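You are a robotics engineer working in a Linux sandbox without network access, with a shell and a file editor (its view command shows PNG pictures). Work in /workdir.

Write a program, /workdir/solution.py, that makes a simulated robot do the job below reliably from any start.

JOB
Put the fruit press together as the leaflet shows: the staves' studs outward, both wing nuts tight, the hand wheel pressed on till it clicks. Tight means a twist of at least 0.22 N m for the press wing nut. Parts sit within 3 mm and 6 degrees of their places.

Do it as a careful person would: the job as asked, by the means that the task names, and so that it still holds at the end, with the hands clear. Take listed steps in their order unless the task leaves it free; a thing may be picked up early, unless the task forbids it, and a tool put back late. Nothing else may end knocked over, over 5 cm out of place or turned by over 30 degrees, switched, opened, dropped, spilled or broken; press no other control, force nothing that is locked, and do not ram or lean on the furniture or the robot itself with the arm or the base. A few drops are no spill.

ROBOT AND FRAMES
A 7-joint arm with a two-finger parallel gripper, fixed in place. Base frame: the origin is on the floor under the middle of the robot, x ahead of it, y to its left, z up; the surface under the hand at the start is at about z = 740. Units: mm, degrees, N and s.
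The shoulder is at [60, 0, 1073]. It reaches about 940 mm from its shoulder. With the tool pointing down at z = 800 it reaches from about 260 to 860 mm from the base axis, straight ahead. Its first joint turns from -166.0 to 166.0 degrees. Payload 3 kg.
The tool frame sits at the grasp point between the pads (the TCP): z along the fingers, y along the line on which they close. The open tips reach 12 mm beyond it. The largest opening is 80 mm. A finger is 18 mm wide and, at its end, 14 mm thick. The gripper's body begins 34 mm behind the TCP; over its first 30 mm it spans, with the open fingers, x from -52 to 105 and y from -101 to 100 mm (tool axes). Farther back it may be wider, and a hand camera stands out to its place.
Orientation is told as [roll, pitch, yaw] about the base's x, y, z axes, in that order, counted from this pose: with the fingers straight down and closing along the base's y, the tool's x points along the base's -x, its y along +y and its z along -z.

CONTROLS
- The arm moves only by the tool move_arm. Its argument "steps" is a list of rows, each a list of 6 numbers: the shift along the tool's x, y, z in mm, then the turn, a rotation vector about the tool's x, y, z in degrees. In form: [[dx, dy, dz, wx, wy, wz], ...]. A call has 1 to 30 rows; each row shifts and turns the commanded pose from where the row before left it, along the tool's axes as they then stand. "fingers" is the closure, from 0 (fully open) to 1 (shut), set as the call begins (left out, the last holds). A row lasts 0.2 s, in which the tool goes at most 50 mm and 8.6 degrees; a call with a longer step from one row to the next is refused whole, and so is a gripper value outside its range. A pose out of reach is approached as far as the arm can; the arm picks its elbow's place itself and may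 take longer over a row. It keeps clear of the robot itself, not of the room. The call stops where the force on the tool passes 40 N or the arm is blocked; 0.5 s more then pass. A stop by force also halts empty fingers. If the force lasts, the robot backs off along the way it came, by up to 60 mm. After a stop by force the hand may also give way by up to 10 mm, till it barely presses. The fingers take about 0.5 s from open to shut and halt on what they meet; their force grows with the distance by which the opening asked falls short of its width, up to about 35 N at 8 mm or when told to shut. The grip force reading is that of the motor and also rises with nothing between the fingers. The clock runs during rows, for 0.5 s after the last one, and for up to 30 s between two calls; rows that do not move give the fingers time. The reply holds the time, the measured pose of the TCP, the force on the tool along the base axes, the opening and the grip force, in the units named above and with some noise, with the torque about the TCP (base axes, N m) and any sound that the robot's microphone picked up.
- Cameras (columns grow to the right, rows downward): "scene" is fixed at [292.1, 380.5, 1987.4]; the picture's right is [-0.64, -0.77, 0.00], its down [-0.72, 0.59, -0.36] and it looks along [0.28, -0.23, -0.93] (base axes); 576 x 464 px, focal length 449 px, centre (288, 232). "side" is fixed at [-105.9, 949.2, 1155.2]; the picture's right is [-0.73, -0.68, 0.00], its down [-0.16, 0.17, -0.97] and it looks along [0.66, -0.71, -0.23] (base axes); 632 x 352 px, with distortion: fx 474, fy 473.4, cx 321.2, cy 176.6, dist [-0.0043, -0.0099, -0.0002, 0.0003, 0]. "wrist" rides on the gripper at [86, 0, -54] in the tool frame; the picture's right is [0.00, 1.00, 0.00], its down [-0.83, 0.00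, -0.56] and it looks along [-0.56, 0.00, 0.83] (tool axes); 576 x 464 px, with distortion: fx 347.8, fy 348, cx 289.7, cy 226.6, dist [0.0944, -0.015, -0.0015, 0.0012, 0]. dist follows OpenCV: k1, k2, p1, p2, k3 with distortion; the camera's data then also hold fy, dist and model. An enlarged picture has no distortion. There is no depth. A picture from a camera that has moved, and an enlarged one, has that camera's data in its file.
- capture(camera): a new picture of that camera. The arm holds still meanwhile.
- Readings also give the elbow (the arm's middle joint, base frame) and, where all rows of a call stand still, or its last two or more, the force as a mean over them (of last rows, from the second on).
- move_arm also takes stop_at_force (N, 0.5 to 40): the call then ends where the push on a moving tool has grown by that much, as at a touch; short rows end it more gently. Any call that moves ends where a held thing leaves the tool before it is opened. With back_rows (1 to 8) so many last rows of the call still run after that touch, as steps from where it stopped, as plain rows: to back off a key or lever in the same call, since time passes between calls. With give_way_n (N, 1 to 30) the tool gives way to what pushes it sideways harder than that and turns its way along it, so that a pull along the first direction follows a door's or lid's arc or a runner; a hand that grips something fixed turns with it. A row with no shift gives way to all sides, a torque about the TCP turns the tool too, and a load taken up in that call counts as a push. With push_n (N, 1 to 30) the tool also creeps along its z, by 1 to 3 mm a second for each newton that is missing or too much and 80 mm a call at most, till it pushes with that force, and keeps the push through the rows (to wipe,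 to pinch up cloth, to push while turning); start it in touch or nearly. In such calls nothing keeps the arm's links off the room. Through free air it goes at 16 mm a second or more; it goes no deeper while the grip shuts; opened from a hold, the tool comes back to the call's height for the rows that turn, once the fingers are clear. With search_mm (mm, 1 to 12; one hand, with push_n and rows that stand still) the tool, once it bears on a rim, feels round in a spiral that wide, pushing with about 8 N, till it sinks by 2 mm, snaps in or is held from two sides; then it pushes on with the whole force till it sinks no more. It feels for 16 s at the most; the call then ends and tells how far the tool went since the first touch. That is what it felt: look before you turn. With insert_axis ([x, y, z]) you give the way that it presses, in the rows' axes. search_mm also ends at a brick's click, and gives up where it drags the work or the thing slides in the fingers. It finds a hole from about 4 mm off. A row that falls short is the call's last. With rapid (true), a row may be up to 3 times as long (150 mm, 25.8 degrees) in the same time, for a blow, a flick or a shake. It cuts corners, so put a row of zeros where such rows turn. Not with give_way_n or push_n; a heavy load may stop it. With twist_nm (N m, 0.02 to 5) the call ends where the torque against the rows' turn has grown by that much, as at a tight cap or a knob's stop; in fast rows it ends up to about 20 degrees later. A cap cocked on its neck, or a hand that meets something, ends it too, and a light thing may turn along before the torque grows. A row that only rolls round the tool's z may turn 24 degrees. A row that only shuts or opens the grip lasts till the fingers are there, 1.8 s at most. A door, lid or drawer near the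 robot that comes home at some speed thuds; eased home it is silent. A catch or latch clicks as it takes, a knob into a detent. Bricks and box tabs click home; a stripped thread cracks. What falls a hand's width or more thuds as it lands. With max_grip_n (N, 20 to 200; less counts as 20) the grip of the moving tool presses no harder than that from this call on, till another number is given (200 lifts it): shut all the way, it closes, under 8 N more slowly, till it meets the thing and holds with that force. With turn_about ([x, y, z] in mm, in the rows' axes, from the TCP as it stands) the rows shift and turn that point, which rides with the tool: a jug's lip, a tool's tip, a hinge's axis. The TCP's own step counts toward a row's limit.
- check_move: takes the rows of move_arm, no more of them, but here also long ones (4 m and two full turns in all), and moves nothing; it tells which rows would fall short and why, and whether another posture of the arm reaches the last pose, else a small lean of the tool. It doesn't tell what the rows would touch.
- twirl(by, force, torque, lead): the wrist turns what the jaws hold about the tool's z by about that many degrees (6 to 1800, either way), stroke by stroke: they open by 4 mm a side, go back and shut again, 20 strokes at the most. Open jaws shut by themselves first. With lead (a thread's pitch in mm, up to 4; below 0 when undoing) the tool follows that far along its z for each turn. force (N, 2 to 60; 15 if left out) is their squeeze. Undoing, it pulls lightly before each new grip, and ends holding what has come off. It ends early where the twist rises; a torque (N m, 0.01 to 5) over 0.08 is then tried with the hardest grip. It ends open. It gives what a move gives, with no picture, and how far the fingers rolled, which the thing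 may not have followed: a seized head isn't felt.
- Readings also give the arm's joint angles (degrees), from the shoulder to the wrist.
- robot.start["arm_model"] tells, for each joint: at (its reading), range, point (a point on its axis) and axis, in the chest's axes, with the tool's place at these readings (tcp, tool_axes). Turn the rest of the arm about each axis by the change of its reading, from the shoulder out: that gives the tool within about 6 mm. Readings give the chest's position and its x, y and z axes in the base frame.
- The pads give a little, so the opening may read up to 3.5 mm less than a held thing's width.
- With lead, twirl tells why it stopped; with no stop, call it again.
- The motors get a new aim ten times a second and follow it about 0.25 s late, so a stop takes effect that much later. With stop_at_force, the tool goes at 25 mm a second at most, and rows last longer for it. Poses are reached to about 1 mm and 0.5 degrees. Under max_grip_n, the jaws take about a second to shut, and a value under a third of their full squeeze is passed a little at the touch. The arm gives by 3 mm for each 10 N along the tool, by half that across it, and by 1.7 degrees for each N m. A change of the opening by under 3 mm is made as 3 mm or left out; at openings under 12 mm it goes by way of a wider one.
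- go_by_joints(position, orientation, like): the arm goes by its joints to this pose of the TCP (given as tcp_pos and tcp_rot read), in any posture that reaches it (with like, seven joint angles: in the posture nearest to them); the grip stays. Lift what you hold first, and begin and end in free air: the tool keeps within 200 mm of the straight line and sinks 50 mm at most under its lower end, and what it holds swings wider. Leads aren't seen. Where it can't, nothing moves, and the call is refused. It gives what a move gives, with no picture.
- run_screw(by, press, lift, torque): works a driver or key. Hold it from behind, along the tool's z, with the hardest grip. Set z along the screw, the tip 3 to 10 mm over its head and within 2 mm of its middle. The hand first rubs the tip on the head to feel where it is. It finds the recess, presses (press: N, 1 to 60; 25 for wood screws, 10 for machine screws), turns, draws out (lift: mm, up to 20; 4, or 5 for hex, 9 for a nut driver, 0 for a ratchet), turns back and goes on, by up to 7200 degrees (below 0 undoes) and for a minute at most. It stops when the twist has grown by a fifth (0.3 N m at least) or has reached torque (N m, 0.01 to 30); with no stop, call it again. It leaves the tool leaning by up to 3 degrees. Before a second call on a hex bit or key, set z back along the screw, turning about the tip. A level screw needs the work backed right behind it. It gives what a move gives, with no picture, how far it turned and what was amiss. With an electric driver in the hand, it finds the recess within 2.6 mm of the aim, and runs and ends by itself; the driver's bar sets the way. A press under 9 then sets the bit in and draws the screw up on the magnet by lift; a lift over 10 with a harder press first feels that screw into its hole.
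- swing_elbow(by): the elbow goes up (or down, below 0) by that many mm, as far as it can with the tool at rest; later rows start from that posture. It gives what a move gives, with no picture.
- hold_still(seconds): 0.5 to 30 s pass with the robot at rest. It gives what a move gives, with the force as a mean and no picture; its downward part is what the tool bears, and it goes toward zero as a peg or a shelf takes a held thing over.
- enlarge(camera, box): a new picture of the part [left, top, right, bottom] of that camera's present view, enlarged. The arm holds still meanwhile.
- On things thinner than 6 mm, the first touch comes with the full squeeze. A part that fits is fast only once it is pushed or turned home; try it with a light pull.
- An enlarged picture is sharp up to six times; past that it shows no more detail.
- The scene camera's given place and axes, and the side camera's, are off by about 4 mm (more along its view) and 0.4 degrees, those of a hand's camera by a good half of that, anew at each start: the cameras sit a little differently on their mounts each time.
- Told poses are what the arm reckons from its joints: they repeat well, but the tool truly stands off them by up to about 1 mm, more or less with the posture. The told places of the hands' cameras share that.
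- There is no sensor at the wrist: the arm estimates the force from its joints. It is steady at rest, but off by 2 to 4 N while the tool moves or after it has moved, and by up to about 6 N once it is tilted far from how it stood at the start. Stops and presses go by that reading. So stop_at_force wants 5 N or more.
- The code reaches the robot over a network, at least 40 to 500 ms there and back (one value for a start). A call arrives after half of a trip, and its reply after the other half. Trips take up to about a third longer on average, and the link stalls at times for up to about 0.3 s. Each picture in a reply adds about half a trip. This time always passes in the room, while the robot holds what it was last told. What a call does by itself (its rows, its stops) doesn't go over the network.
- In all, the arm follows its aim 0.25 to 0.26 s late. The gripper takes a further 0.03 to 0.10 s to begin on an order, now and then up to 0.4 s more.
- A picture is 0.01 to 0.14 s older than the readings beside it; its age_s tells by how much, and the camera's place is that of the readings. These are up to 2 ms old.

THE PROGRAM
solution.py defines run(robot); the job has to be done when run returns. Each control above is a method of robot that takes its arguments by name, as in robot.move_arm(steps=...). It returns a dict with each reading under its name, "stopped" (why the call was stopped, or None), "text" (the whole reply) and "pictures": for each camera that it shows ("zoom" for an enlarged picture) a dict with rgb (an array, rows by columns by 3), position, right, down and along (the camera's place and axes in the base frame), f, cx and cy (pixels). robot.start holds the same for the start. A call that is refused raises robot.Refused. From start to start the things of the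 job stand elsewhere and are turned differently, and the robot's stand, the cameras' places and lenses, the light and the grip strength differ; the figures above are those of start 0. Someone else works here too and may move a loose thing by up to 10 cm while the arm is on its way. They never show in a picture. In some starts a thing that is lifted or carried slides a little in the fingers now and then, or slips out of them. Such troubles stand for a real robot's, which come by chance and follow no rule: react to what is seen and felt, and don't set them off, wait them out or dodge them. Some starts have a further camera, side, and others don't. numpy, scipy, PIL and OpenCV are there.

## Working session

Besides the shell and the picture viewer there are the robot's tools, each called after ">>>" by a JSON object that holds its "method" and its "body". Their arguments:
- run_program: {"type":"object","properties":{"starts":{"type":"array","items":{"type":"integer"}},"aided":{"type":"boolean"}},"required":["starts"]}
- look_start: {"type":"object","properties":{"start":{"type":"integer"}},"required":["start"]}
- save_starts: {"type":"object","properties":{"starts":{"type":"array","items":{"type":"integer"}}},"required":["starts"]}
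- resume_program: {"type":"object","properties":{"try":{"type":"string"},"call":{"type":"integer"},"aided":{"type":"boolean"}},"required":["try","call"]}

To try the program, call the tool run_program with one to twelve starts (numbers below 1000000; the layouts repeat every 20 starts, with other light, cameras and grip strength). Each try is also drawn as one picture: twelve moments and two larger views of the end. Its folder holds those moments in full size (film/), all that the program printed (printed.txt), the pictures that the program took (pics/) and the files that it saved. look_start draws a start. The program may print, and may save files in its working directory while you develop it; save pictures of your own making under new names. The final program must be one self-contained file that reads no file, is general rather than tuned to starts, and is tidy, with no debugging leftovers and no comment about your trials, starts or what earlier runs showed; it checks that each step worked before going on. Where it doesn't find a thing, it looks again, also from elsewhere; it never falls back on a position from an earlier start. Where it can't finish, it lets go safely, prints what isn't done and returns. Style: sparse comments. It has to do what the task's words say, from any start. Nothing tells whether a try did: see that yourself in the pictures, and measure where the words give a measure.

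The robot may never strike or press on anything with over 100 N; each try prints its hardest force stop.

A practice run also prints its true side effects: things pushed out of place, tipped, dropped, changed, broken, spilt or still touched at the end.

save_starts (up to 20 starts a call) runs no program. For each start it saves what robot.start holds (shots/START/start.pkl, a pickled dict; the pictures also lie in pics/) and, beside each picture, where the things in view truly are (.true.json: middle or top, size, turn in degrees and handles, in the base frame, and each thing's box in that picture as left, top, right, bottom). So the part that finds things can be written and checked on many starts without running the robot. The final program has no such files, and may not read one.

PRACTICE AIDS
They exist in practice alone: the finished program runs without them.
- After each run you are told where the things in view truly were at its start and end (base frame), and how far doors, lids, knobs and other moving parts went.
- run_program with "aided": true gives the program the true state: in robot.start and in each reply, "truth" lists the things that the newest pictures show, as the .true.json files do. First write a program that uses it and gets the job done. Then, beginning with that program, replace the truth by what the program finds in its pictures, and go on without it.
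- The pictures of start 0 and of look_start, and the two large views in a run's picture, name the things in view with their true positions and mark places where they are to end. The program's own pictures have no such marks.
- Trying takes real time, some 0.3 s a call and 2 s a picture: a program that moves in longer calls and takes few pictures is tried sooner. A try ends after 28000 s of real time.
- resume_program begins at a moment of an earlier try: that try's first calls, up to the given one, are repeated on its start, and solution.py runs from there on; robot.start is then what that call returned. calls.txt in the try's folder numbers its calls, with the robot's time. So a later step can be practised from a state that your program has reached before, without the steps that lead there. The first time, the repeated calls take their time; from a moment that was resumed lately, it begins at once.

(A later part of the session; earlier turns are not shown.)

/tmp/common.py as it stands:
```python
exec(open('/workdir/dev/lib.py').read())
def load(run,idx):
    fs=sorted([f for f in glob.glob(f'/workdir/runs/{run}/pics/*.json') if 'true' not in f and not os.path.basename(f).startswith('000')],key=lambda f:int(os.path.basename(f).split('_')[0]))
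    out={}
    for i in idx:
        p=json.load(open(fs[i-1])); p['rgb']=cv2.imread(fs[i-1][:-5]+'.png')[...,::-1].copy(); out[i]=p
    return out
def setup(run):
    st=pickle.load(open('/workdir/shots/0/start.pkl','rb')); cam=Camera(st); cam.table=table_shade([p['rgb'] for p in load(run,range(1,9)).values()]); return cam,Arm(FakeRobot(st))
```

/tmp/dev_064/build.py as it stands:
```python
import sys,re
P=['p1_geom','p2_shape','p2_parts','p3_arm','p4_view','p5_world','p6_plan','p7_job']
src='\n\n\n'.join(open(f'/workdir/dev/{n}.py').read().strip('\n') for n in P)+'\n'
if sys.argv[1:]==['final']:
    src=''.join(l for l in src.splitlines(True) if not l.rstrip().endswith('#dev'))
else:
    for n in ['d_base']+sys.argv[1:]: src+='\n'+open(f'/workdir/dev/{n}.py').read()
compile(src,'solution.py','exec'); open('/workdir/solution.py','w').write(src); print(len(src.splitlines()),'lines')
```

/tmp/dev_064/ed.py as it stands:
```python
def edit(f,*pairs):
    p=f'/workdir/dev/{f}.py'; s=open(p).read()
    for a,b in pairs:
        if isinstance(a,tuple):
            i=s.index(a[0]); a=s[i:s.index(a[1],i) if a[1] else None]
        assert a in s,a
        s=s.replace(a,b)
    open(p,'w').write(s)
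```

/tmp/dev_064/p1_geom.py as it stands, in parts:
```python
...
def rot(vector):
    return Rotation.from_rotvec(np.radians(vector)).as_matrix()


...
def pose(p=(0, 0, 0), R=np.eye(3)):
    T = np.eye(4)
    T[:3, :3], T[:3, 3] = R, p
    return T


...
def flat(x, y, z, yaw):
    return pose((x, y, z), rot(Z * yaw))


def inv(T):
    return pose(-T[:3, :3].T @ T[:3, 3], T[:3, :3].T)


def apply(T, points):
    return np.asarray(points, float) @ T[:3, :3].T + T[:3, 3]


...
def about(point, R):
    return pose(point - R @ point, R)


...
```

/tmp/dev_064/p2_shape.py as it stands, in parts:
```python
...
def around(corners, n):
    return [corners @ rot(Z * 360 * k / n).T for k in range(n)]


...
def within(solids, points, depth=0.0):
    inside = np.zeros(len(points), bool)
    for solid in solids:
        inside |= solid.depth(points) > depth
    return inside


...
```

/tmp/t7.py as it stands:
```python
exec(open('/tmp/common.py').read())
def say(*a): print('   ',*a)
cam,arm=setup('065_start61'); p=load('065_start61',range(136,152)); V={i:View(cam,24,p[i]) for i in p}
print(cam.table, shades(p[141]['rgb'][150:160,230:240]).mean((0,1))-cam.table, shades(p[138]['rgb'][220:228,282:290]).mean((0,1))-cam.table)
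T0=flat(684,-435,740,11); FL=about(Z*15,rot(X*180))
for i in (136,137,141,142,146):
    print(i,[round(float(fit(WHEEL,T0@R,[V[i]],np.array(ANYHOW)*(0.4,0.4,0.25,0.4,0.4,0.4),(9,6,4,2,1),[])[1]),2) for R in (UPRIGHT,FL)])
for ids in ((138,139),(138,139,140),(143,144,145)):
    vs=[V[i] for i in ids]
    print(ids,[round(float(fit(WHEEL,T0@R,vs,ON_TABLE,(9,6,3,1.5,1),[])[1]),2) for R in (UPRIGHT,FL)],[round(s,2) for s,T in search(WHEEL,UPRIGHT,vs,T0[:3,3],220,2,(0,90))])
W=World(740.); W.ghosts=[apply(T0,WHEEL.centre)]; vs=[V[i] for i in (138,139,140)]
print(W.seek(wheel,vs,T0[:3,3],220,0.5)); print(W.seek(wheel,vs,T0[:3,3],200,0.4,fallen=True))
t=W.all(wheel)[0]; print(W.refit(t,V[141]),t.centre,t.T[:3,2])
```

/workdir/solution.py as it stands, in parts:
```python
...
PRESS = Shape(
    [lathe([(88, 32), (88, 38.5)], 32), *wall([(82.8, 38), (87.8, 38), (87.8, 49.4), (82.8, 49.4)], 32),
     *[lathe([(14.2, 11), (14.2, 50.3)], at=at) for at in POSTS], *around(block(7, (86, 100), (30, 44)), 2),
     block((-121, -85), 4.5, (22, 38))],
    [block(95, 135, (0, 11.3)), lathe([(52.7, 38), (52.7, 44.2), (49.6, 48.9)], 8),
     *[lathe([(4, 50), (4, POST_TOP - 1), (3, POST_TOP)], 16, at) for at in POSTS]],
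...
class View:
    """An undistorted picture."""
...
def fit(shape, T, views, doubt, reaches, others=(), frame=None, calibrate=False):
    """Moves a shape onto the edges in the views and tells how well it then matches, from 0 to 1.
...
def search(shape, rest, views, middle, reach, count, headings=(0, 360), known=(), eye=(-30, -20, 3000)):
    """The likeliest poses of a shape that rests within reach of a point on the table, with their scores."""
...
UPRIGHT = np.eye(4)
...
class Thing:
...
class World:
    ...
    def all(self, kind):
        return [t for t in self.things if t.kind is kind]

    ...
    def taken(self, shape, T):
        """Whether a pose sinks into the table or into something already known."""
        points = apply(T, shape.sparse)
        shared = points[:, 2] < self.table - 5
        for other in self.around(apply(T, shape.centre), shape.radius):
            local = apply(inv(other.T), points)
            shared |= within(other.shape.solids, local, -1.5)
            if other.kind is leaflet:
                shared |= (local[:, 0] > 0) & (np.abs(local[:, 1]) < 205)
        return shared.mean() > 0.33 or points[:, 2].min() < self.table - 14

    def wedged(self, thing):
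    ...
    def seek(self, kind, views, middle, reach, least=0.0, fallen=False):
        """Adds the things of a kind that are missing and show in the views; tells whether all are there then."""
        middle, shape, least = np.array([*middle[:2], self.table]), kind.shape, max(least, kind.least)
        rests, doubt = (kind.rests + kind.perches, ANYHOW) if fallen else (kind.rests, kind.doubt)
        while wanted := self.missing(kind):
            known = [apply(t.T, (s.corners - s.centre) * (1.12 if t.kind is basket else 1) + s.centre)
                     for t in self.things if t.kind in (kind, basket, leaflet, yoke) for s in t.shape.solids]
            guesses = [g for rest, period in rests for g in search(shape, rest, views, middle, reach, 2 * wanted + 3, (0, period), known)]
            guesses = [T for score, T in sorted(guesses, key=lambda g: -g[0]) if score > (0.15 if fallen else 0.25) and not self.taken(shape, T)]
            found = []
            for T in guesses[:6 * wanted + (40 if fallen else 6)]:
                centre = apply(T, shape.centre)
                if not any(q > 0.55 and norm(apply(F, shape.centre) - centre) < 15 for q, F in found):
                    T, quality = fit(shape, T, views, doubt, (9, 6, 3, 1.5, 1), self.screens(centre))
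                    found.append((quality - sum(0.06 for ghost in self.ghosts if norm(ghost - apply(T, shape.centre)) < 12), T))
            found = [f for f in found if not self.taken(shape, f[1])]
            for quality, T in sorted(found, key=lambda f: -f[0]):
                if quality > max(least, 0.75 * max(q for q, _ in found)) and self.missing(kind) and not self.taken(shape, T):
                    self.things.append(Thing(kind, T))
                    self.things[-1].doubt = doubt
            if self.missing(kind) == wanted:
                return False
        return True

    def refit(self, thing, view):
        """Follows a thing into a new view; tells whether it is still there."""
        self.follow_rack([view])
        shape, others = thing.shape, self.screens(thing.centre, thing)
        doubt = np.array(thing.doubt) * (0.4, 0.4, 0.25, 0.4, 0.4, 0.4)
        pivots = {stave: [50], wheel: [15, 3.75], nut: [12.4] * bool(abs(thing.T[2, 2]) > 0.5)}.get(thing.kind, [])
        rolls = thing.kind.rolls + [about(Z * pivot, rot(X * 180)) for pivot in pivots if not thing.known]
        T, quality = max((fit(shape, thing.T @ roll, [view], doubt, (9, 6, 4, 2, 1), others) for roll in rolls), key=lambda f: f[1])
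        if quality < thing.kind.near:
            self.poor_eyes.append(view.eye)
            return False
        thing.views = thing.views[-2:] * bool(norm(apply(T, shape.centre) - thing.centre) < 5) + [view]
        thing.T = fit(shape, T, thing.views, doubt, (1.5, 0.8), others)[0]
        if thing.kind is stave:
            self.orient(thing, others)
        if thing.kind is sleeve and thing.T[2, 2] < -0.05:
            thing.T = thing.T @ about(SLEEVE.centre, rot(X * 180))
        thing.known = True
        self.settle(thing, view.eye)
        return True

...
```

View /tmp/a.png

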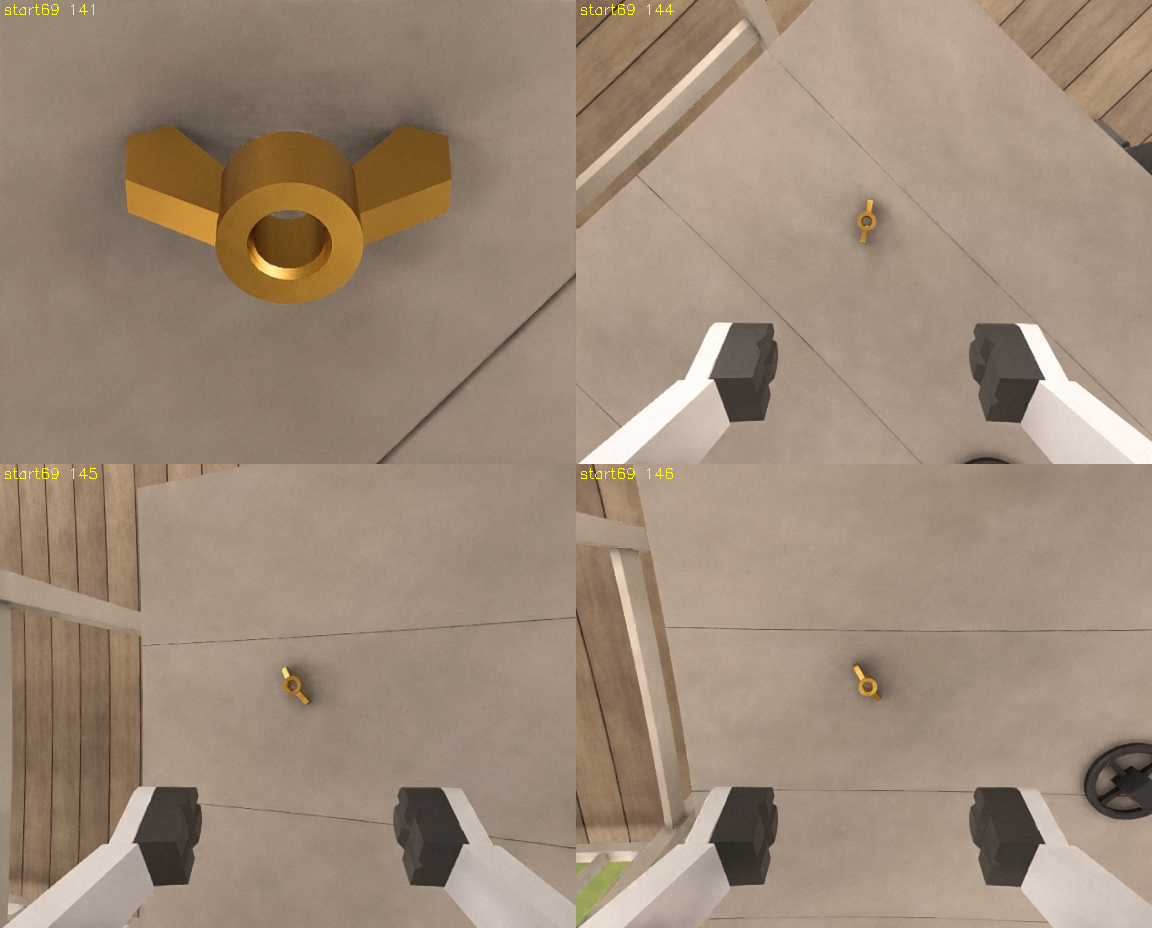

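```bash
cd /workdir/dev && python3 - <<'E'
from ed import edit
edit('p5_world',
('''        return shared.mean() > 0.33 or points[:, 2].min() < self.table - 14
''','''        return shared.mean() > 0.33 or self.sunk(shape, T)

    def sunk(self, shape, T):
        return apply(T, shape.hull.corners)[:, 2].min() < self.table - 14

    def afloat(self, shape, T):
        """Whether nothing would bear a thing in this pose."""
        points, near = apply(T, shape.cloud), self.around(apply(T, shape.centre), shape.radius)
        return points[:, 2].min() > self.table + 12 and not any(within(t.shape.solids, apply(inv(t.T), points), -8).any() for t in near)
'''),
('''                    found.append((quality - sum(''','''                    quality -= 0.1 * (fallen and self.afloat(shape, T))
                    found.append((quality - sum('''),
('''        rolls = thing.kind.rolls + [about(Z * pivot, rot(X * 180)) for pivot in pivots if not thing.known]
''','''        flips = [about(Z * pivot, rot(X * 180)) for pivot in pivots if not thing.known]
        rolls = thing.kind.rolls + [flip for flip in flips if not self.sunk(shape, thing.T @ flip)]
'''))
E
cd /workdir; sed -n '/^def within/,/^$/p' dev/p2_shape.py dev/p1_geom.py
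cat > /tmp/t10.py <<'E'
exec(open('/tmp/common.py').read())
def say(*a): print('   ',*a)
cam,arm=setup('065_start69'); p=load('065_start69',list(range(1,13))+list(range(136,152))); V={i:View(cam,80 if i<13 else 54,p[i]) for i in p}
vs=[V[i] for i in range(1,9)]
s,T=search(PRESS,UPRIGHT,vs,np.array([600,0,740.]),450,1)[0]
T=fit(PRESS,T,vs,(20, 20, 0.05, 0.05, 0.05, 10), (9, 7, 5, 4, 3, 2, 1.5, 1, 1), calibrate=True)[0]
T=fit(PRESS,T,[V[i] for i in range(1,12)],(5, 5, 0.05, 0.05, 0.05, 2), (3, 2, 1.5, 1, 0.7), calibrate=True)[0]
c=np.array([480,-357,752.])
W=World(740.); W.ghosts=[c]; vs=[V[i] for i in (144,145,146)]
other=Thing(nut,flat(900,500,740,0)); W.things.append(other)
print(W.seek(nut,vs[:2],c,220,0.5) or W.seek(nut,vs,c,220,0.5) or W.seek(nut,vs,c,200,0.4,fallen=True))
t=W.all(nut)[1]; print(W.refit(t,V[141]),t.centre,t.T[:3,2])
t=Thing(nut,flat(480,-357,740,-150)); W.things[1]=t; print(W.refit(t,V[141]),t.centre,t.T[:3,2])
E
python3 /tmp/t10.py & python3 /tmp/t7.py | tail -6; wait; python3 dev/build.py final; grep -nE 'say\(|Dev\.|#dev' solution.py
```

```text
def within(solids, points, depth=0.0):
    inside = np.zeros(len(points), bool)
    for solid in solids:
        inside |= solid.depth(points) > depth
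    return inside

    FOUND wing nut 0.59 True [ 479.65 -357.37  752.26] [-0.01 -0.02 -1.  ]
True
    refit wing nut 0.81 [ 1.09  1.47 -0.22] 1.364279050191281
True [ 480.88 -356.08  752.41] [ 0. -0. -1.]
    refit wing nut 0.80 [ 0.84  1.05 -0.18] 179.95054854226913
True [ 480.9  -356.09  752.43] [ 0. -0. -1.]
(143, 144, 145) [0.56, 0.32] [0.77, 0.18]
False
    FOUND hand wheel 0.48 True [ 683.28 -436.29  756.48] [-0.    0.01  1.  ]
True
    refit hand wheel 0.62 [0.78 0.52 1.65] 0.3083507564767719
True [ 684.06 -435.75  755.21] [-0.  0.  1.]
1952 lines
```

>>> {"method": "run_program", "body": {"starts": [70,71,72,73,74,75], "aided": false}}

```text
start 70: the program ran to its end; ended at 1577 s after 834 calls; force stops 0; side effects: none; picture: runs/066_start70/film.png
truly, at the start (base frame, mm): stave ring middle [625.0, -72.0, 751.0], turned -3.0 degrees; basket stave middle [534.0, 391.0, 752.0], turned 161.0 degrees; basket stave middle [706.0, 371.0, 753.0], turned -48.0 degrees; basket stave middle [478.0, 235.0, 746.0], turned 95.0 degrees; basket stave middle [585.0, 695.0, 746.0], turned -135.0 degrees; basket stave middle [432.0, 568.0, 746.0], turned 167.0 degrees; basket stave middle [674.0, 653.0, 790.0], turned -141.0 degrees; basket stave middle [424.0, 325.0, 746.0], turned 174.0 degrees; basket stave middle [456.0, 159.0, 746.0], turned -94.0 degrees; basket hoop middle [837.0, -93.0, 749.0], turned 0.0 degrees; press yoke middle [825.0, 497.0, 789.0], turned -90.0 degrees; post sleeve middle [715.0, 535.0, 810.0], turned -90.0 degrees; post sleeve middle [715.0, 435.0, 810.0], turned -90.0 degrees; press wing nut middle [438.0, -14.0, 749.0], turned 53.0 degrees; press wing nut middle [399.0, 92.0, 749.0], turned 31.0 degrees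; hand wheel middle [768.0, -284.0, 755.0], turned 136.0 degrees
truly, at the end (base frame, mm): stave ring middle [690.0, 200.0, 791.0], turned 45.0 degrees; basket stave middle [635.0, 176.0, 834.0], turned -68.0 degrees; basket stave middle [713.0, 255.0, 834.0], turned 158.0 degrees; basket stave middle [714.0, 144.0, 834.0], turned 23.0 degrees; basket stave middle [746.0, 177.0, 834.0], turned 68.0 degrees; basket stave middle [668.0, 255.0, 834.0], turned -157.0 degrees; basket stave middle [745.0, 222.0, 834.0], turned 113.0 degrees; basket stave middle [635.0, 223.0, 834.0], turned -113.0 degrees; basket stave middle [668.0, 144.0, 834.0], turned -23.0 degrees; basket hoop middle [691.0, 200.0, 871.0], turned 91.0 degrees; press yoke middle [690.0, 200.0, 939.0], turned -90.0 degrees; post sleeve middle [690.0, 312.0, 855.0], turned -82.0 degrees; post sleeve middle [689.0, 88.0, 855.0], turned -82.0 degrees; press wing nut middle [690.0, 88.0, 945.0], turned 176.0 degrees; press wing nut middle [690.0, 312.0, 945.0], turned -178.0 degrees; hand wheel middle [690.0, 200.0, 986.0], turned 180.0 degrees
The press is put together.

start 71: the program ran to its end; ended at 1505 s after 873 calls; force stops 1, the hardest at 40 N; side effects: none; picture: runs/066_start71/film.png
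truly, at the start (base frame, mm): stave ring middle [547.0, -272.0, 751.0], turned -80.0 degrees; basket stave middle [650.0, 208.0, 759.0], turned -85.0 degrees; basket stave middle [836.0, 252.0, 746.0], turned -7.0 degrees; basket stave middle [686.0, 558.0, 746.0], turned 90.0 degrees; basket stave middle [821.0, 132.0, 746.0], turned -157.0 degrees; basket stave middle [500.0, 294.0, 758.0], turned 125.0 degrees; basket stave middle [474.0, 357.0, 746.0], turned 75.0 degrees; basket stave middle [707.0, 430.0, 753.0], turned -36.0 degrees; basket stave middle [565.0, -14.0, 751.0], turned -61.0 degrees; basket hoop middle [778.0, -199.0, 749.0], turned 4.0 degrees; press yoke middle [811.0, 446.0, 789.0], turned -90.0 degrees; post sleeve middle [715.0, 385.0, 810.0], turned -90.0 degrees; post sleeve middle [715.0, 285.0, 810.0], turned -90.0 degrees; press wing nut middle [594.0, -421.0, 749.0], turned -4.0 degrees; press wing nut middle [498.0, -93.0, 749.0], turned -89.0 degrees; hand wheel middle [767.0, -389.0, 755.0], turned 139.0 degrees
truly, at the end (base frame, mm): stave ring middle [690.0, 50.0, 791.0], turned -90.0 degrees; basket stave middle [745.0, 26.0, 834.0], turned 67.0 degrees; basket stave middle [745.0, 73.0, 834.0], turned 112.0 degrees; basket stave middle [667.0, -5.0, 834.0], turned -23.0 degrees; basket stave middle [713.0, 105.0, 834.0], turned 157.0 degrees; basket stave middle [668.0, 105.0, 834.0], turned -158.0 degrees; basket stave middle [713.0, -6.0, 834.0], turned 22.0 degrees; basket stave middle [635.0, 27.0, 834.0], turned -68.0 degrees; basket stave middle [635.0, 73.0, 834.0], turned -114.0 degrees; basket hoop middle [690.0, 50.0, 871.0], turned 90.0 degrees; press yoke middle [690.0, 51.0, 939.0], turned -90.0 degrees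; post sleeve middle [690.0, -61.0, 855.0], turned -96.0 degrees; post sleeve middle [689.0, 163.0, 855.0], turned -104.0 degrees; press wing nut middle [690.0, -62.0, 945.0], turned 153.0 degrees; press wing nut middle [690.0, 162.0, 945.0], turned -7.0 degrees; hand wheel middle [690.0, 51.0, 986.0], turned -180.0 degrees
The press is put together.

start 72: the program ran to its end; ended at 1699 s after 985 calls; force stops 0; side effects: none; picture: runs/066_start72/film.png
truly, at the start (base frame, mm): stave ring middle [464.0, 6.0, 751.0], turned -121.0 degrees; basket stave middle [553.0, 533.0, 754.0], turned -170.0 degrees; basket stave middle [528.0, 452.0, 749.0], turned -124.0 degrees; basket stave middle [515.0, 158.0, 746.0], turned -75.0 degrees; basket stave middle [429.0, 258.0, 746.0], turned 75.0 degrees; basket stave middle [510.0, 328.0, 747.0], turned 45.0 degrees; basket stave middle [508.0, 642.0, 746.0], turned -67.0 degrees; basket stave middle [579.0, 260.0, 750.0], turned 175.0 degrees; basket stave middle [824.0, 106.0, 750.0], turned -103.0 degrees; basket hoop middle [797.0, -126.0, 749.0], turned -4.0 degrees; press yoke middle [821.0, 444.0, 789.0], turned -89.0 degrees; post sleeve middle [715.0, 485.0, 810.0], turned -90.0 degrees; post sleeve middle [715.0, 385.0, 810.0], turned -90.0 degrees; press wing nut middle [429.0, -133.0, 749.0], turned 118.0 degrees; press wing nut middle [475.0, -200.0, 749.0], turned -65.0 degrees; hand wheel middle [641.0, -218.0, 755.0], turned 1.0 degrees
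truly, at the end (base frame, mm): stave ring middle [690.0, 150.0, 791.0], turned -90.0 degrees; basket stave middle [745.0, 127.0, 834.0], turned 67.0 degrees; basket stave middle [667.0, 205.0, 834.0], turned -158.0 degrees; basket stave middle [634.0, 173.0, 834.0], turned -113.0 degrees; basket stave middle [713.0, 205.0, 834.0], turned 157.0 degrees; basket stave middle [667.0, 95.0, 834.0], turned -24.0 degrees; basket stave middle [712.0, 95.0, 834.0], turned 22.0 degrees; basket stave middle [634.0, 128.0, 834.0], turned -68.0 degrees; basket stave middle [745.0, 173.0, 834.0], turned 112.0 degrees; basket hoop middle [690.0, 151.0, 871.0], turned 90.0 degrees; press yoke middle [689.0, 149.0, 939.0], turned -90.0 degrees; post sleeve middle [690.0, 262.0, 855.0], turned -142.0 degrees; post sleeve middle [691.0, 38.0, 855.0], turned -127.0 degrees; press wing nut middle [690.0, 262.0, 945.0], turned -179.0 degrees; press wing nut middle [690.0, 38.0, 945.0], turned -1.0 degrees; hand wheel middle [689.0, 149.0, 986.0], turned 0.0 degrees
Trying again: the stave doesn't go in.
The press is put together.

start 73: the program ran to its end; ended at 1641 s after 1055 calls; force stops 0; side effects: none; picture: runs/066_start73/film.png
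truly, at the start (base frame, mm): stave ring middle [258.0, -378.0, 751.0], turned 48.0 degrees; basket stave middle [684.0, -77.0, 750.0], turned 153.0 degrees; basket stave middle [626.0, -107.0, 751.0], turned 11.0 degrees; basket stave middle [449.0, -198.0, 746.0], turned -162.0 degrees; basket stave middle [800.0, -243.0, 753.0], turned -66.0 degrees; basket stave middle [641.0, -290.0, 754.0], turned 52.0 degrees; basket stave middle [934.0, -110.0, 746.0], turned -24.0 degrees; basket stave middle [748.0, -516.0, 746.0], turned -165.0 degrees; basket stave middle [642.0, -562.0, 746.0], turned -12.0 degrees; basket hoop middle [480.0, -638.0, 749.0], turned -149.0 degrees; press yoke middle [845.0, -322.0, 789.0], turned -135.0 degrees; post sleeve middle [813.0, -198.0, 810.0], turned -135.0 degrees; post sleeve middle [742.0, -269.0, 810.0], turned -135.0 degrees; press wing nut middle [113.0, -518.0, 749.0], turned -41.0 degrees; press wing nut middle [160.0, -751.0, 749.0], turned -8.0 degrees; hand wheel middle [249.0, -639.0, 755.0], turned -123.0 degrees
truly, at the end (base frame, mm): stave ring middle [558.0, -418.0, 791.0], turned 90.0 degrees; basket stave middle [535.0, -362.0, 834.0], turned -158.0 degrees; basket stave middle [503.0, -441.0, 834.0], turned -68.0 degrees; basket stave middle [581.0, -362.0, 834.0], turned 157.0 degrees; basket stave middle [613.0, -440.0, 834.0], turned 67.0 degrees; basket stave middle [581.0, -473.0, 834.0], turned 23.0 degrees; basket stave middle [503.0, -395.0, 834.0], turned -113.0 degrees; basket stave middle [613.0, -394.0, 834.0], turned 112.0 degrees; basket stave middle [536.0, -473.0, 834.0], turned -23.0 degrees; basket hoop middle [558.0, -417.0, 871.0], turned -135.0 degrees; press yoke middle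 [558.0, -417.0, 939.0], turned -135.0 degrees; post sleeve middle [637.0, -338.0, 855.0], turned 171.0 degrees; post sleeve middle [480.0, -496.0, 855.0], turned -99.0 degrees; press wing nut middle [479.0, -496.0, 945.0], turned -62.0 degrees; press wing nut middle [638.0, -338.0, 945.0], turned -51.0 degrees; hand wheel middle [558.0, -417.0, 986.0], turned -135.0 degrees
Trying again: a part slipped.
Trying again: a part slipped.
Trying again: a part slipped.
The press is put together.

start 74: the program ran to its end; ended at 1725 s after 944 calls; force stops 1, the hardest at 40 N; side effects: none; picture: runs/066_start74/film.png
truly, at the start (base frame, mm): stave ring middle [376.0, -140.0, 751.0], turned -18.0 degrees; basket stave middle [432.0, 309.0, 746.0], turned 57.0 degrees; basket stave middle [681.0, 278.0, 766.0], turned -21.0 degrees; basket stave middle [472.0, 452.0, 746.0], turned -66.0 degrees; basket stave middle [532.0, -20.0, 746.0], turned 4.0 degrees; basket stave middle [816.0, 437.0, 746.0], turned 31.0 degrees; basket stave middle [609.0, 439.0, 799.0], turned 0.0 degrees; basket stave middle [441.0, 74.0, 746.0], turned -14.0 degrees; basket stave middle [529.0, 110.0, 746.0], turned 151.0 degrees; basket hoop middle [768.0, -143.0, 749.0], turned 149.0 degrees; press yoke middle [896.0, 171.0, 789.0], turned -105.0 degrees; post sleeve middle [715.0, 435.0, 810.0], turned -90.0 degrees; post sleeve middle [715.0, 335.0, 810.0], turned -90.0 degrees; press wing nut middle [620.0, -156.0, 749.0], turned -116.0 degrees; press wing nut middle [467.0, -286.0, 749.0], turned 5.0 degrees; hand wheel middle [702.0, -382.0, 755.0], turned 86.0 degrees
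truly, at the end (base frame, mm): stave ring middle [690.0, 100.0, 791.0], turned 0.0 degrees; basket stave middle [713.0, 155.0, 834.0], turned 157.0 degrees; basket stave middle [667.0, 155.0, 834.0], turned -157.0 degrees; basket stave middle [714.0, 45.0, 834.0], turned 23.0 degrees; basket stave middle [635.0, 122.0, 834.0], turned -112.0 degrees; basket stave middle [746.0, 77.0, 834.0], turned 68.0 degrees; basket stave middle [745.0, 123.0, 834.0], turned 112.0 degrees; basket stave middle [668.0, 44.0, 834.0], turned -22.0 degrees; basket stave middle [635.0, 76.0, 834.0], turned -67.0 degrees; basket hoop middle [689.0, 100.0, 871.0], turned 90.0 degrees; press yoke middle [691.0, 100.0, 939.0], turned -90.0 degrees; post sleeve middle [690.0, -11.0, 855.0], turned -128.0 degrees; post sleeve middle [690.0, 212.0, 855.0], turned -113.0 degrees; press wing nut middle [690.0, -12.0, 945.0], turned 157.0 degrees; press wing nut middle [690.0, 212.0, 945.0], turned 6.0 degrees; hand wheel middle [691.0, 100.0, 986.0], turned 90.0 degrees
The press is put together.

start 75: the program ran to its end; ended at 1200 s after 824 calls; force stops 0; side effects: none; picture: runs/066_start75/film.png
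truly, at the start (base frame, mm): stave ring middle [509.0, -107.0, 751.0], turned 24.0 degrees; basket stave middle [531.0, 388.0, 749.0], turned -169.0 degrees; basket stave middle [682.0, 498.0, 750.0], turned -162.0 degrees; basket stave middle [841.0, 185.0, 746.0], turned -33.0 degrees; basket stave middle [391.0, 389.0, 746.0], turned -78.0 degrees; basket stave middle [567.0, 200.0, 750.0], turned -152.0 degrees; basket stave middle [620.0, 544.0, 747.0], turned -24.0 degrees; basket stave middle [460.0, 523.0, 746.0], turned 150.0 degrees; basket stave middle [455.0, 197.0, 746.0], turned 152.0 degrees; basket hoop middle [750.0, -187.0, 749.0], turned 8.0 degrees; press yoke middle [819.0, 384.0, 789.0], turned -91.0 degrees; post sleeve middle [715.0, 435.0, 810.0], turned -90.0 degrees; post sleeve middle [715.0, 335.0, 810.0], turned -90.0 degrees; press wing nut middle [575.0, -242.0, 749.0], turned -18.0 degrees; press wing nut middle [630.0, -370.0, 749.0], turned 165.0 degrees; hand wheel middle [834.0, 5.0, 755.0], turned 74.0 degrees
truly, at the end (base frame, mm): stave ring middle [690.0, 101.0, 791.0], turned 90.0 degrees; basket stave middle [634.0, 124.0, 834.0], turned -113.0 degrees; basket stave middle [634.0, 78.0, 834.0], turned -69.0 degrees; basket stave middle [744.0, 123.0, 834.0], turned 112.0 degrees; basket stave middle [745.0, 77.0, 834.0], turned 68.0 degrees; basket stave middle [667.0, 46.0, 834.0], turned -23.0 degrees; basket stave middle [667.0, 156.0, 834.0], turned -159.0 degrees; basket stave middle [713.0, 45.0, 834.0], turned 22.0 degrees; basket stave middle [713.0, 156.0, 834.0], turned 157.0 degrees; basket hoop middle [688.0, 100.0, 871.0], turned 90.0 degrees; press yoke middle [691.0, 101.0, 939.0], turned -90.0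 degrees; post sleeve middle [690.0, 212.0, 855.0], turned -83.0 degrees; post sleeve middle [690.0, -12.0, 855.0], turned -103.0 degrees; press wing nut middle [690.0, -12.0, 945.0], turned 157.0 degrees; press wing nut middle [690.0, 212.0, 945.0], turned 178.0 degrees; hand wheel middle [691.0, 101.0, 986.0], turned 0.0 degrees
The press is put together.
```

```bash
cd /workdir; cp solution.py /tmp/final_066.py; for s in 71 74; do echo == $s; cat runs/066_start$s/printed.txt; grep -n -i "stop\|force" runs/066_start$s/calls.txt | grep -v stop_at_force | head; tail -22 runs/066_start$s/calls.txt | cut -c1-200; done; ls runs/066_start71
```

```text
== 71
The press is put together.
849 1466.9 s move_arm
850 1467.2 s enlarge
851 1468.8 s move_arm
852 1471.0 s move_arm
853 1472.2 s move_arm
854 1473.6 s move_arm
855 1475.9 s move_arm
856 1479.1 s go_by_joints
857 1481.0 s move_arm
858 1481.3 s capture
859 1482.9 s move_arm
860 1483.9 s move_arm
861 1484.8 s move_arm
862 1486.9 s move_arm
863 1491.5 s move_arm
864 1492.5 s move_arm
865 1496.1 s move_arm
866 1500.9 s move_arm
867 1502.1 s move_arm
868 1503.5 s move_arm
869 1503.8 s enlarge
870 1505.2 s move_arm
== 74
The press is put together.
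923 1687.2 s go_by_joints
924 1689.2 s move_arm
925 1689.5 s enlarge
926 1692.1 s go_by_joints
927 1693.3 s move_arm
928 1693.6 s enlarge
929 1695.3 s move_arm
930 1697.5 s move_arm
931 1698.7 s move_arm
932 1700.0 s move_arm
933 1702.4 s move_arm
934 1705.2 s go_by_joints
935 1707.2 s move_arm
936 1707.5 s capture
937 1709.0 s move_arm
938 1712.0 s move_arm
939 1715.5 s move_arm
940 1719.9 s move_arm
941 1721.5 s move_arm
942 1722.9 s move_arm
943 1723.2 s enlarge
944 1724.6 s move_arm
calls.txt
film
film.png
pics
printed.txt
solution.py
```

View /workdir/runs/066_start73/film.png

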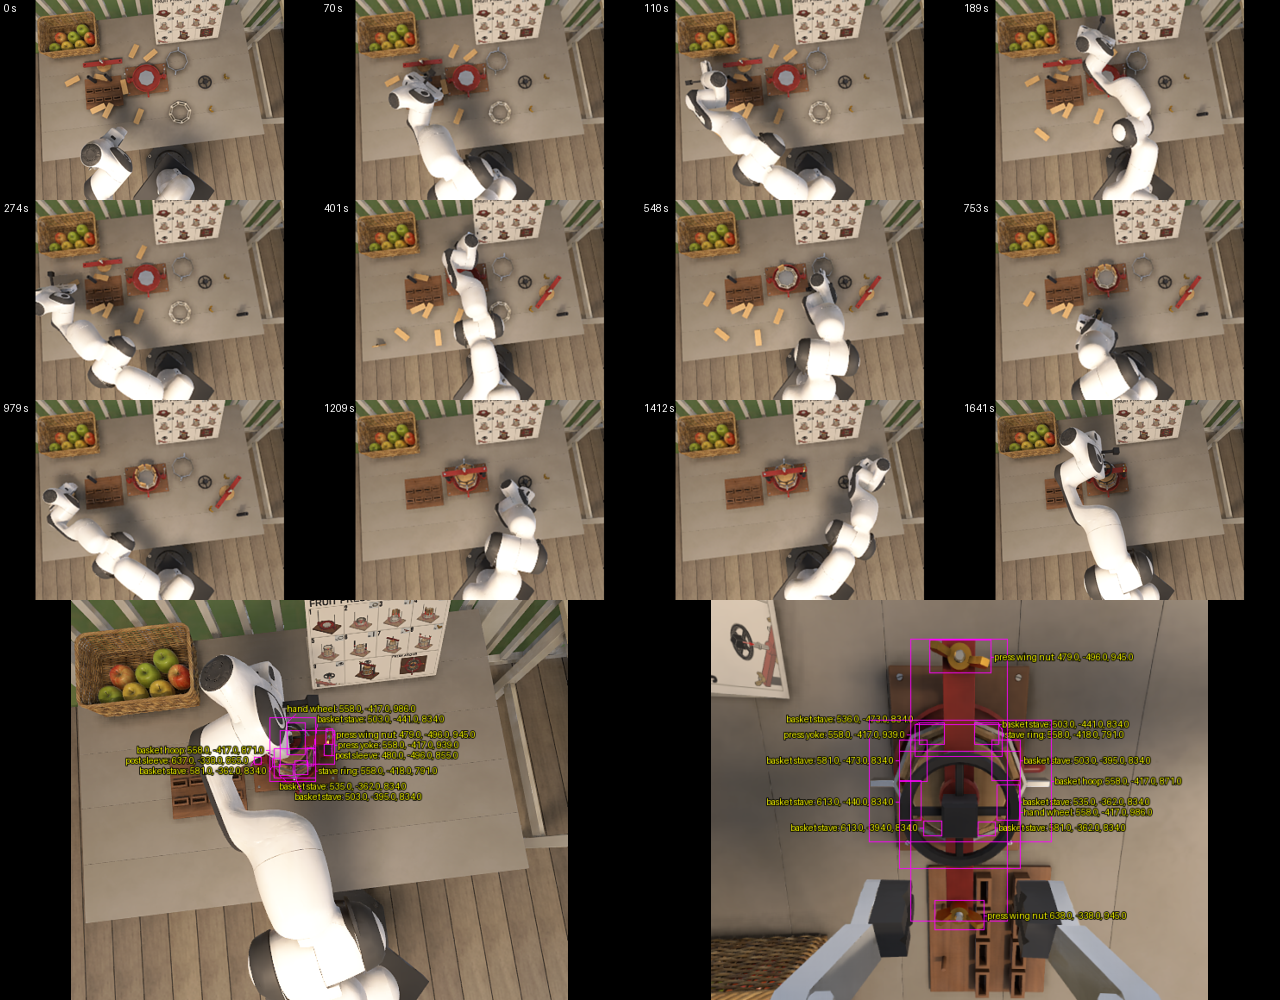

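```bash
cd /workdir; for s in 70 71 72 73 74 75; do echo $s $(ls -tr --time-style=+%T -l runs/066_start$s/pics | sed -n '2p;$p' | awk '{print $6}') $(stat -c %y runs/066_start$s/film.png | cut -c12-19); done; nproc
```

```text
70 00:00:00 00:00:00 00:00:00
71 00:00:00 00:00:00 00:00:00
72 00:00:00 00:00:00 00:00:00
73 00:00:00 00:00:00 00:00:00
74 00:00:00 00:00:00 00:00:00
75 00:00:00 00:00:00 00:00:00
2
```

>>> {"method": "run_program", "body": {"starts": [76,77,78,79], "aided": false}}

```text
start 76: the program ran to its end; ended at 1417 s after 817 calls; force stops 0; side effects: none; picture: runs/067_start76/film.png
truly, at the start (base frame, mm): stave ring middle [472.0, -19.0, 751.0], turned -56.0 degrees; basket stave middle [453.0, 340.0, 746.0], turned -94.0 degrees; basket stave middle [520.0, 268.0, 747.0], turned 155.0 degrees; basket stave middle [857.0, 42.0, 746.0], turned 135.0 degrees; basket stave middle [549.0, 119.0, 790.0], turned 25.0 degrees; basket stave middle [557.0, 269.0, 765.0], turned -29.0 degrees; basket stave middle [681.0, 453.0, 746.0], turned 110.0 degrees; basket stave middle [382.0, 144.0, 746.0], turned -176.0 degrees; basket stave middle [832.0, 123.0, 746.0], turned -13.0 degrees; basket hoop middle [721.0, -249.0, 749.0], turned 174.0 degrees; press yoke middle [817.0, 292.0, 789.0], turned -90.0 degrees; post sleeve middle [715.0, 335.0, 810.0], turned -90.0 degrees; post sleeve middle [715.0, 235.0, 810.0], turned -90.0 degrees; press wing nut middle [756.0, -537.0, 749.0], turned 46.0 degrees; press wing nut middle [588.0, -218.0, 749.0], turned -166.0 degrees; hand wheel middle [760.0, -421.0, 755.0], turned -78.0 degrees
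truly, at the end (base frame, mm): stave ring middle [690.0, 0.0, 791.0], turned 0.0 degrees; basket stave middle [745.0, -23.0, 834.0], turned 67.0 degrees; basket stave middle [667.0, -56.0, 834.0], turned -23.0 degrees; basket stave middle [713.0, 55.0, 834.0], turned 158.0 degrees; basket stave middle [745.0, 23.0, 834.0], turned 112.0 degrees; basket stave middle [667.0, 55.0, 834.0], turned -157.0 degrees; basket stave middle [635.0, -23.0, 834.0], turned -67.0 degrees; basket stave middle [713.0, -56.0, 834.0], turned 22.0 degrees; basket stave middle [635.0, 22.0, 834.0], turned -112.0 degrees; basket hoop middle [690.0, -1.0, 871.0], turned -90.0 degrees; press yoke middle [691.0, 0.0, 939.0], turned -90.0 degrees; post sleeve middle [689.0, 112.0, 855.0], turned -82.0 degrees; post sleeve middle [690.0, -111.0, 855.0], turned -137.0 degrees; press wing nut middle [690.0, 112.0, 945.0], turned -11.0 degrees; press wing nut middle [690.0, -112.0, 945.0], turned -21.0 degrees; hand wheel middle [691.0, 0.0, 986.0], turned 0.0 degrees
Trying again: a part slipped.
The press is put together.

start 77: the program ran to its end; ended at 1407 s after 845 calls; force stops 0; side effects: none; picture: runs/067_start77/film.png
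truly, at the start (base frame, mm): stave ring middle [464.0, 64.0, 751.0], turned -7.0 degrees; basket stave middle [791.0, 496.0, 746.0], turned -39.0 degrees; basket stave middle [443.0, 256.0, 752.0], turned -41.0 degrees; basket stave middle [469.0, 509.0, 746.0], turned -55.0 degrees; basket stave middle [614.0, 587.0, 746.0], turned 17.0 degrees; basket stave middle [518.0, 352.0, 747.0], turned 10.0 degrees; basket stave middle [509.0, 232.0, 746.0], turned 87.0 degrees; basket stave middle [721.0, 501.0, 752.0], turned -59.0 degrees; basket stave middle [842.0, 393.0, 746.0], turned -173.0 degrees; basket hoop middle [776.0, -162.0, 749.0], turned -5.0 degrees; press yoke middle [899.0, 190.0, 789.0], turned 127.0 degrees; post sleeve middle [715.0, 435.0, 810.0], turned -90.0 degrees; post sleeve middle [715.0, 335.0, 810.0], turned -90.0 degrees; press wing nut middle [422.0, -301.0, 749.0], turned -94.0 degrees; press wing nut middle [550.0, -315.0, 749.0], turned -60.0 degrees; hand wheel middle [724.0, -333.0, 755.0], turned 7.0 degrees
truly, at the end (base frame, mm): stave ring middle [690.0, 101.0, 791.0], turned -45.0 degrees; basket stave middle [745.0, 78.0, 834.0], turned 68.0 degrees; basket stave middle [634.0, 78.0, 834.0], turned -67.0 degrees; basket stave middle [713.0, 45.0, 834.0], turned 23.0 degrees; basket stave middle [712.0, 156.0, 834.0], turned 158.0 degrees; basket stave middle [634.0, 124.0, 834.0], turned -112.0 degrees; basket stave middle [667.0, 156.0, 834.0], turned -157.0 degrees; basket stave middle [745.0, 124.0, 834.0], turned 112.0 degrees; basket stave middle [666.0, 45.0, 834.0], turned -22.0 degrees; basket hoop middle [690.0, 100.0, 871.0], turned 90.0 degrees; press yoke middle [689.0, 100.0, 939.0], turned 90.0 degrees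; post sleeve middle [691.0, 212.0, 855.0], turned -177.0 degrees; post sleeve middle [690.0, -12.0, 855.0], turned -107.0 degrees; press wing nut middle [690.0, -12.0, 945.0], turned -15.0 degrees; press wing nut middle [690.0, 212.0, 945.0], turned 5.0 degrees; hand wheel middle [689.0, 100.0, 986.0], turned 0.0 degrees
The press is put together.

start 78: the program ran to its end; ended at 1604 s after 945 calls; force stops 0; side effects: none; picture: runs/067_start78/film.png
truly, at the start (base frame, mm): stave ring middle [478.0, -342.0, 751.0], turned -4.0 degrees; basket stave middle [706.0, 102.0, 752.0], turned -106.0 degrees; basket stave middle [755.0, 256.0, 751.0], turned -19.0 degrees; basket stave middle [620.0, 60.0, 746.0], turned 99.0 degrees; basket stave middle [466.0, -85.0, 746.0], turned 159.0 degrees; basket stave middle [567.0, -45.0, 751.0], turned -122.0 degrees; basket stave middle [930.0, 19.0, 746.0], turned -94.0 degrees; basket stave middle [499.0, 206.0, 746.0], turned 9.0 degrees; basket stave middle [437.0, 128.0, 746.0], turned -2.0 degrees; basket hoop middle [746.0, -333.0, 749.0], turned -78.0 degrees; press yoke middle [825.0, 170.0, 789.0], turned -90.0 degrees; post sleeve middle [698.0, 278.0, 810.0], turned -90.0 degrees; post sleeve middle [698.0, 178.0, 810.0], turned -90.0 degrees; press wing nut middle [784.0, -461.0, 749.0], turned 15.0 degrees; press wing nut middle [482.0, -569.0, 749.0], turned -73.0 degrees; hand wheel middle [724.0, -566.0, 755.0], turned 153.0 degrees
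truly, at the end (base frame, mm): stave ring middle [690.0, -100.0, 791.0], turned 45.0 degrees; basket stave middle [635.0, -123.0, 834.0], turned -68.0 degrees; basket stave middle [668.0, -45.0, 834.0], turned -158.0 degrees; basket stave middle [635.0, -78.0, 834.0], turned -113.0 degrees; basket stave middle [714.0, -45.0, 834.0], turned 158.0 degrees; basket stave middle [746.0, -123.0, 834.0], turned 68.0 degrees; basket stave middle [746.0, -77.0, 834.0], turned 112.0 degrees; basket stave middle [667.0, -156.0, 834.0], turned -23.0 degrees; basket stave middle [714.0, -156.0, 834.0], turned 22.0 degrees; basket hoop middle [691.0, -101.0, 871.0], turned -90.0 degrees; press yoke middle [690.0, -100.0, 939.0], turned -90.0 degrees; post sleeve middle [690.0, 12.0, 855.0], turned -82.0 degrees; post sleeve middle [690.0, -212.0, 855.0], turned -142.0 degrees; press wing nut middle [690.0, 12.0, 945.0], turned -69.0 degrees; press wing nut middle [690.0, -212.0, 945.0], turned -30.0 degrees; hand wheel middle [690.0, -100.0, 986.0], turned -90.0 degrees
Trying again: there is no free way.
The press is put together.

start 79: the program ran to its end; ended at 1635 s after 899 calls; force stops 0; side effects: none; picture: runs/067_start79/film.png
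truly, at the start (base frame, mm): stave ring middle [455.0, 44.0, 751.0], turned 55.0 degrees; basket stave middle [546.0, 355.0, 749.0], turned 50.0 degrees; basket stave middle [500.0, 289.0, 746.0], turned 86.0 degrees; basket stave middle [584.0, 688.0, 746.0], turned -104.0 degrees; basket stave middle [547.0, 210.0, 746.0], turned 150.0 degrees; basket stave middle [678.0, 355.0, 748.0], turned 90.0 degrees; basket stave middle [622.0, 488.0, 798.0], turned -102.0 degrees; basket stave middle [894.0, 253.0, 746.0], turned 4.0 degrees; basket stave middle [524.0, 559.0, 751.0], turned 90.0 degrees; basket hoop middle [711.0, -53.0, 749.0], turned 4.0 degrees; press yoke middle [825.0, 470.0, 789.0], turned -90.0 degrees; post sleeve middle [715.0, 535.0, 810.0], turned -90.0 degrees; post sleeve middle [715.0, 435.0, 810.0], turned -90.0 degrees; press wing nut middle [845.0, -92.0, 749.0], turned -74.0 degrees; press wing nut middle [398.0, -197.0, 749.0], turned 116.0 degrees; hand wheel middle [687.0, -308.0, 755.0], turned 77.0 degrees
truly, at the end (base frame, mm): stave ring middle [690.0, 200.0, 791.0], turned 0.0 degrees; basket stave middle [745.0, 223.0, 834.0], turned 113.0 degrees; basket stave middle [745.0, 177.0, 834.0], turned 68.0 degrees; basket stave middle [713.0, 255.0, 834.0], turned 157.0 degrees; basket stave middle [635.0, 176.0, 834.0], turned -67.0 degrees; basket stave middle [667.0, 255.0, 834.0], turned -158.0 degrees; basket stave middle [713.0, 144.0, 834.0], turned 22.0 degrees; basket stave middle [635.0, 222.0, 834.0], turned -112.0 degrees; basket stave middle [667.0, 144.0, 834.0], turned -23.0 degrees; basket hoop middle [690.0, 200.0, 871.0], turned 90.0 degrees; press yoke middle [691.0, 200.0, 939.0], turned -90.0 degrees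; post sleeve middle [690.0, 312.0, 855.0], turned -97.0 degrees; post sleeve middle [690.0, 88.0, 855.0], turned -152.0 degrees; press wing nut middle [690.0, 88.0, 945.0], turned -3.0 degrees; press wing nut middle [690.0, 312.0, 945.0], turned 5.0 degrees; hand wheel middle [691.0, 200.0, 986.0], turned 91.0 degrees
The press is put together.
```

```bash
cd /workdir; md5sum solution.py runs/066_start7*/solution.py runs/067_start7*/solution.py | awk '{print $1}' | sort | uniq -c; python3 -c "import ast;ast.parse(open('solution.py').read());print('parses')"; grep -nE 'say\(|Dev\.|#dev|open\(|pickle|imread|imwrite|truth|np\.load' solution.py; grep -nE '^(import|from) ' solution.py; grep -n 'print(' solution.py; grep -c slipped runs/066_start7*/printed.txt runs/067_start7*/printed.txt
```

```text
     11 ace88c9d146e5cce1c1a7b0adb784a50
parses
2:import collections
3:import contextlib
4:import itertools
6:import cv2
7:import numpy as np
8:from scipy import ndimage
9:from scipy.spatial import ConvexHull
10:from scipy.spatial.transform import Rotation
1929:                print(f"Trying again: {trouble}.")
1949:        print("The press is put together.")
1951:        print(f"Stopped because {trouble}. Not done: {', '.join(step[0] for step in job.steps())}.")
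runs/066_start70/printed.txt:0
runs/066_start71/printed.txt:0
runs/066_start72/printed.txt:0
runs/066_start73/printed.txt:3
runs/066_start74/printed.txt:0
runs/066_start75/printed.txt:0
runs/067_start76/printed.txt:1
runs/067_start77/printed.txt:0
runs/067_start78/printed.txt:0
runs/067_start79/printed.txt:0
```

View /workdir/runs/067_start79/film.png

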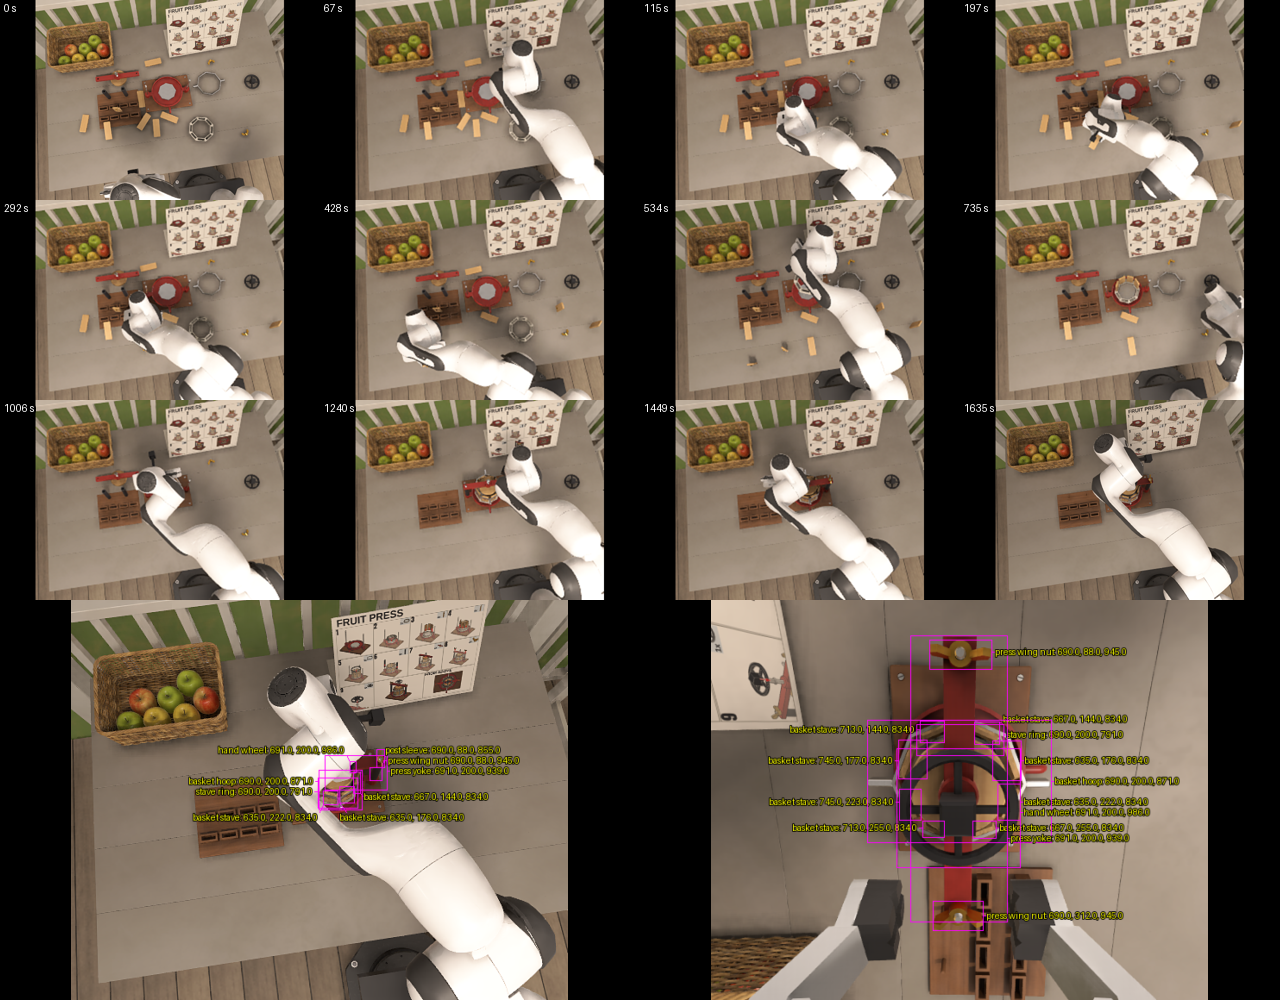

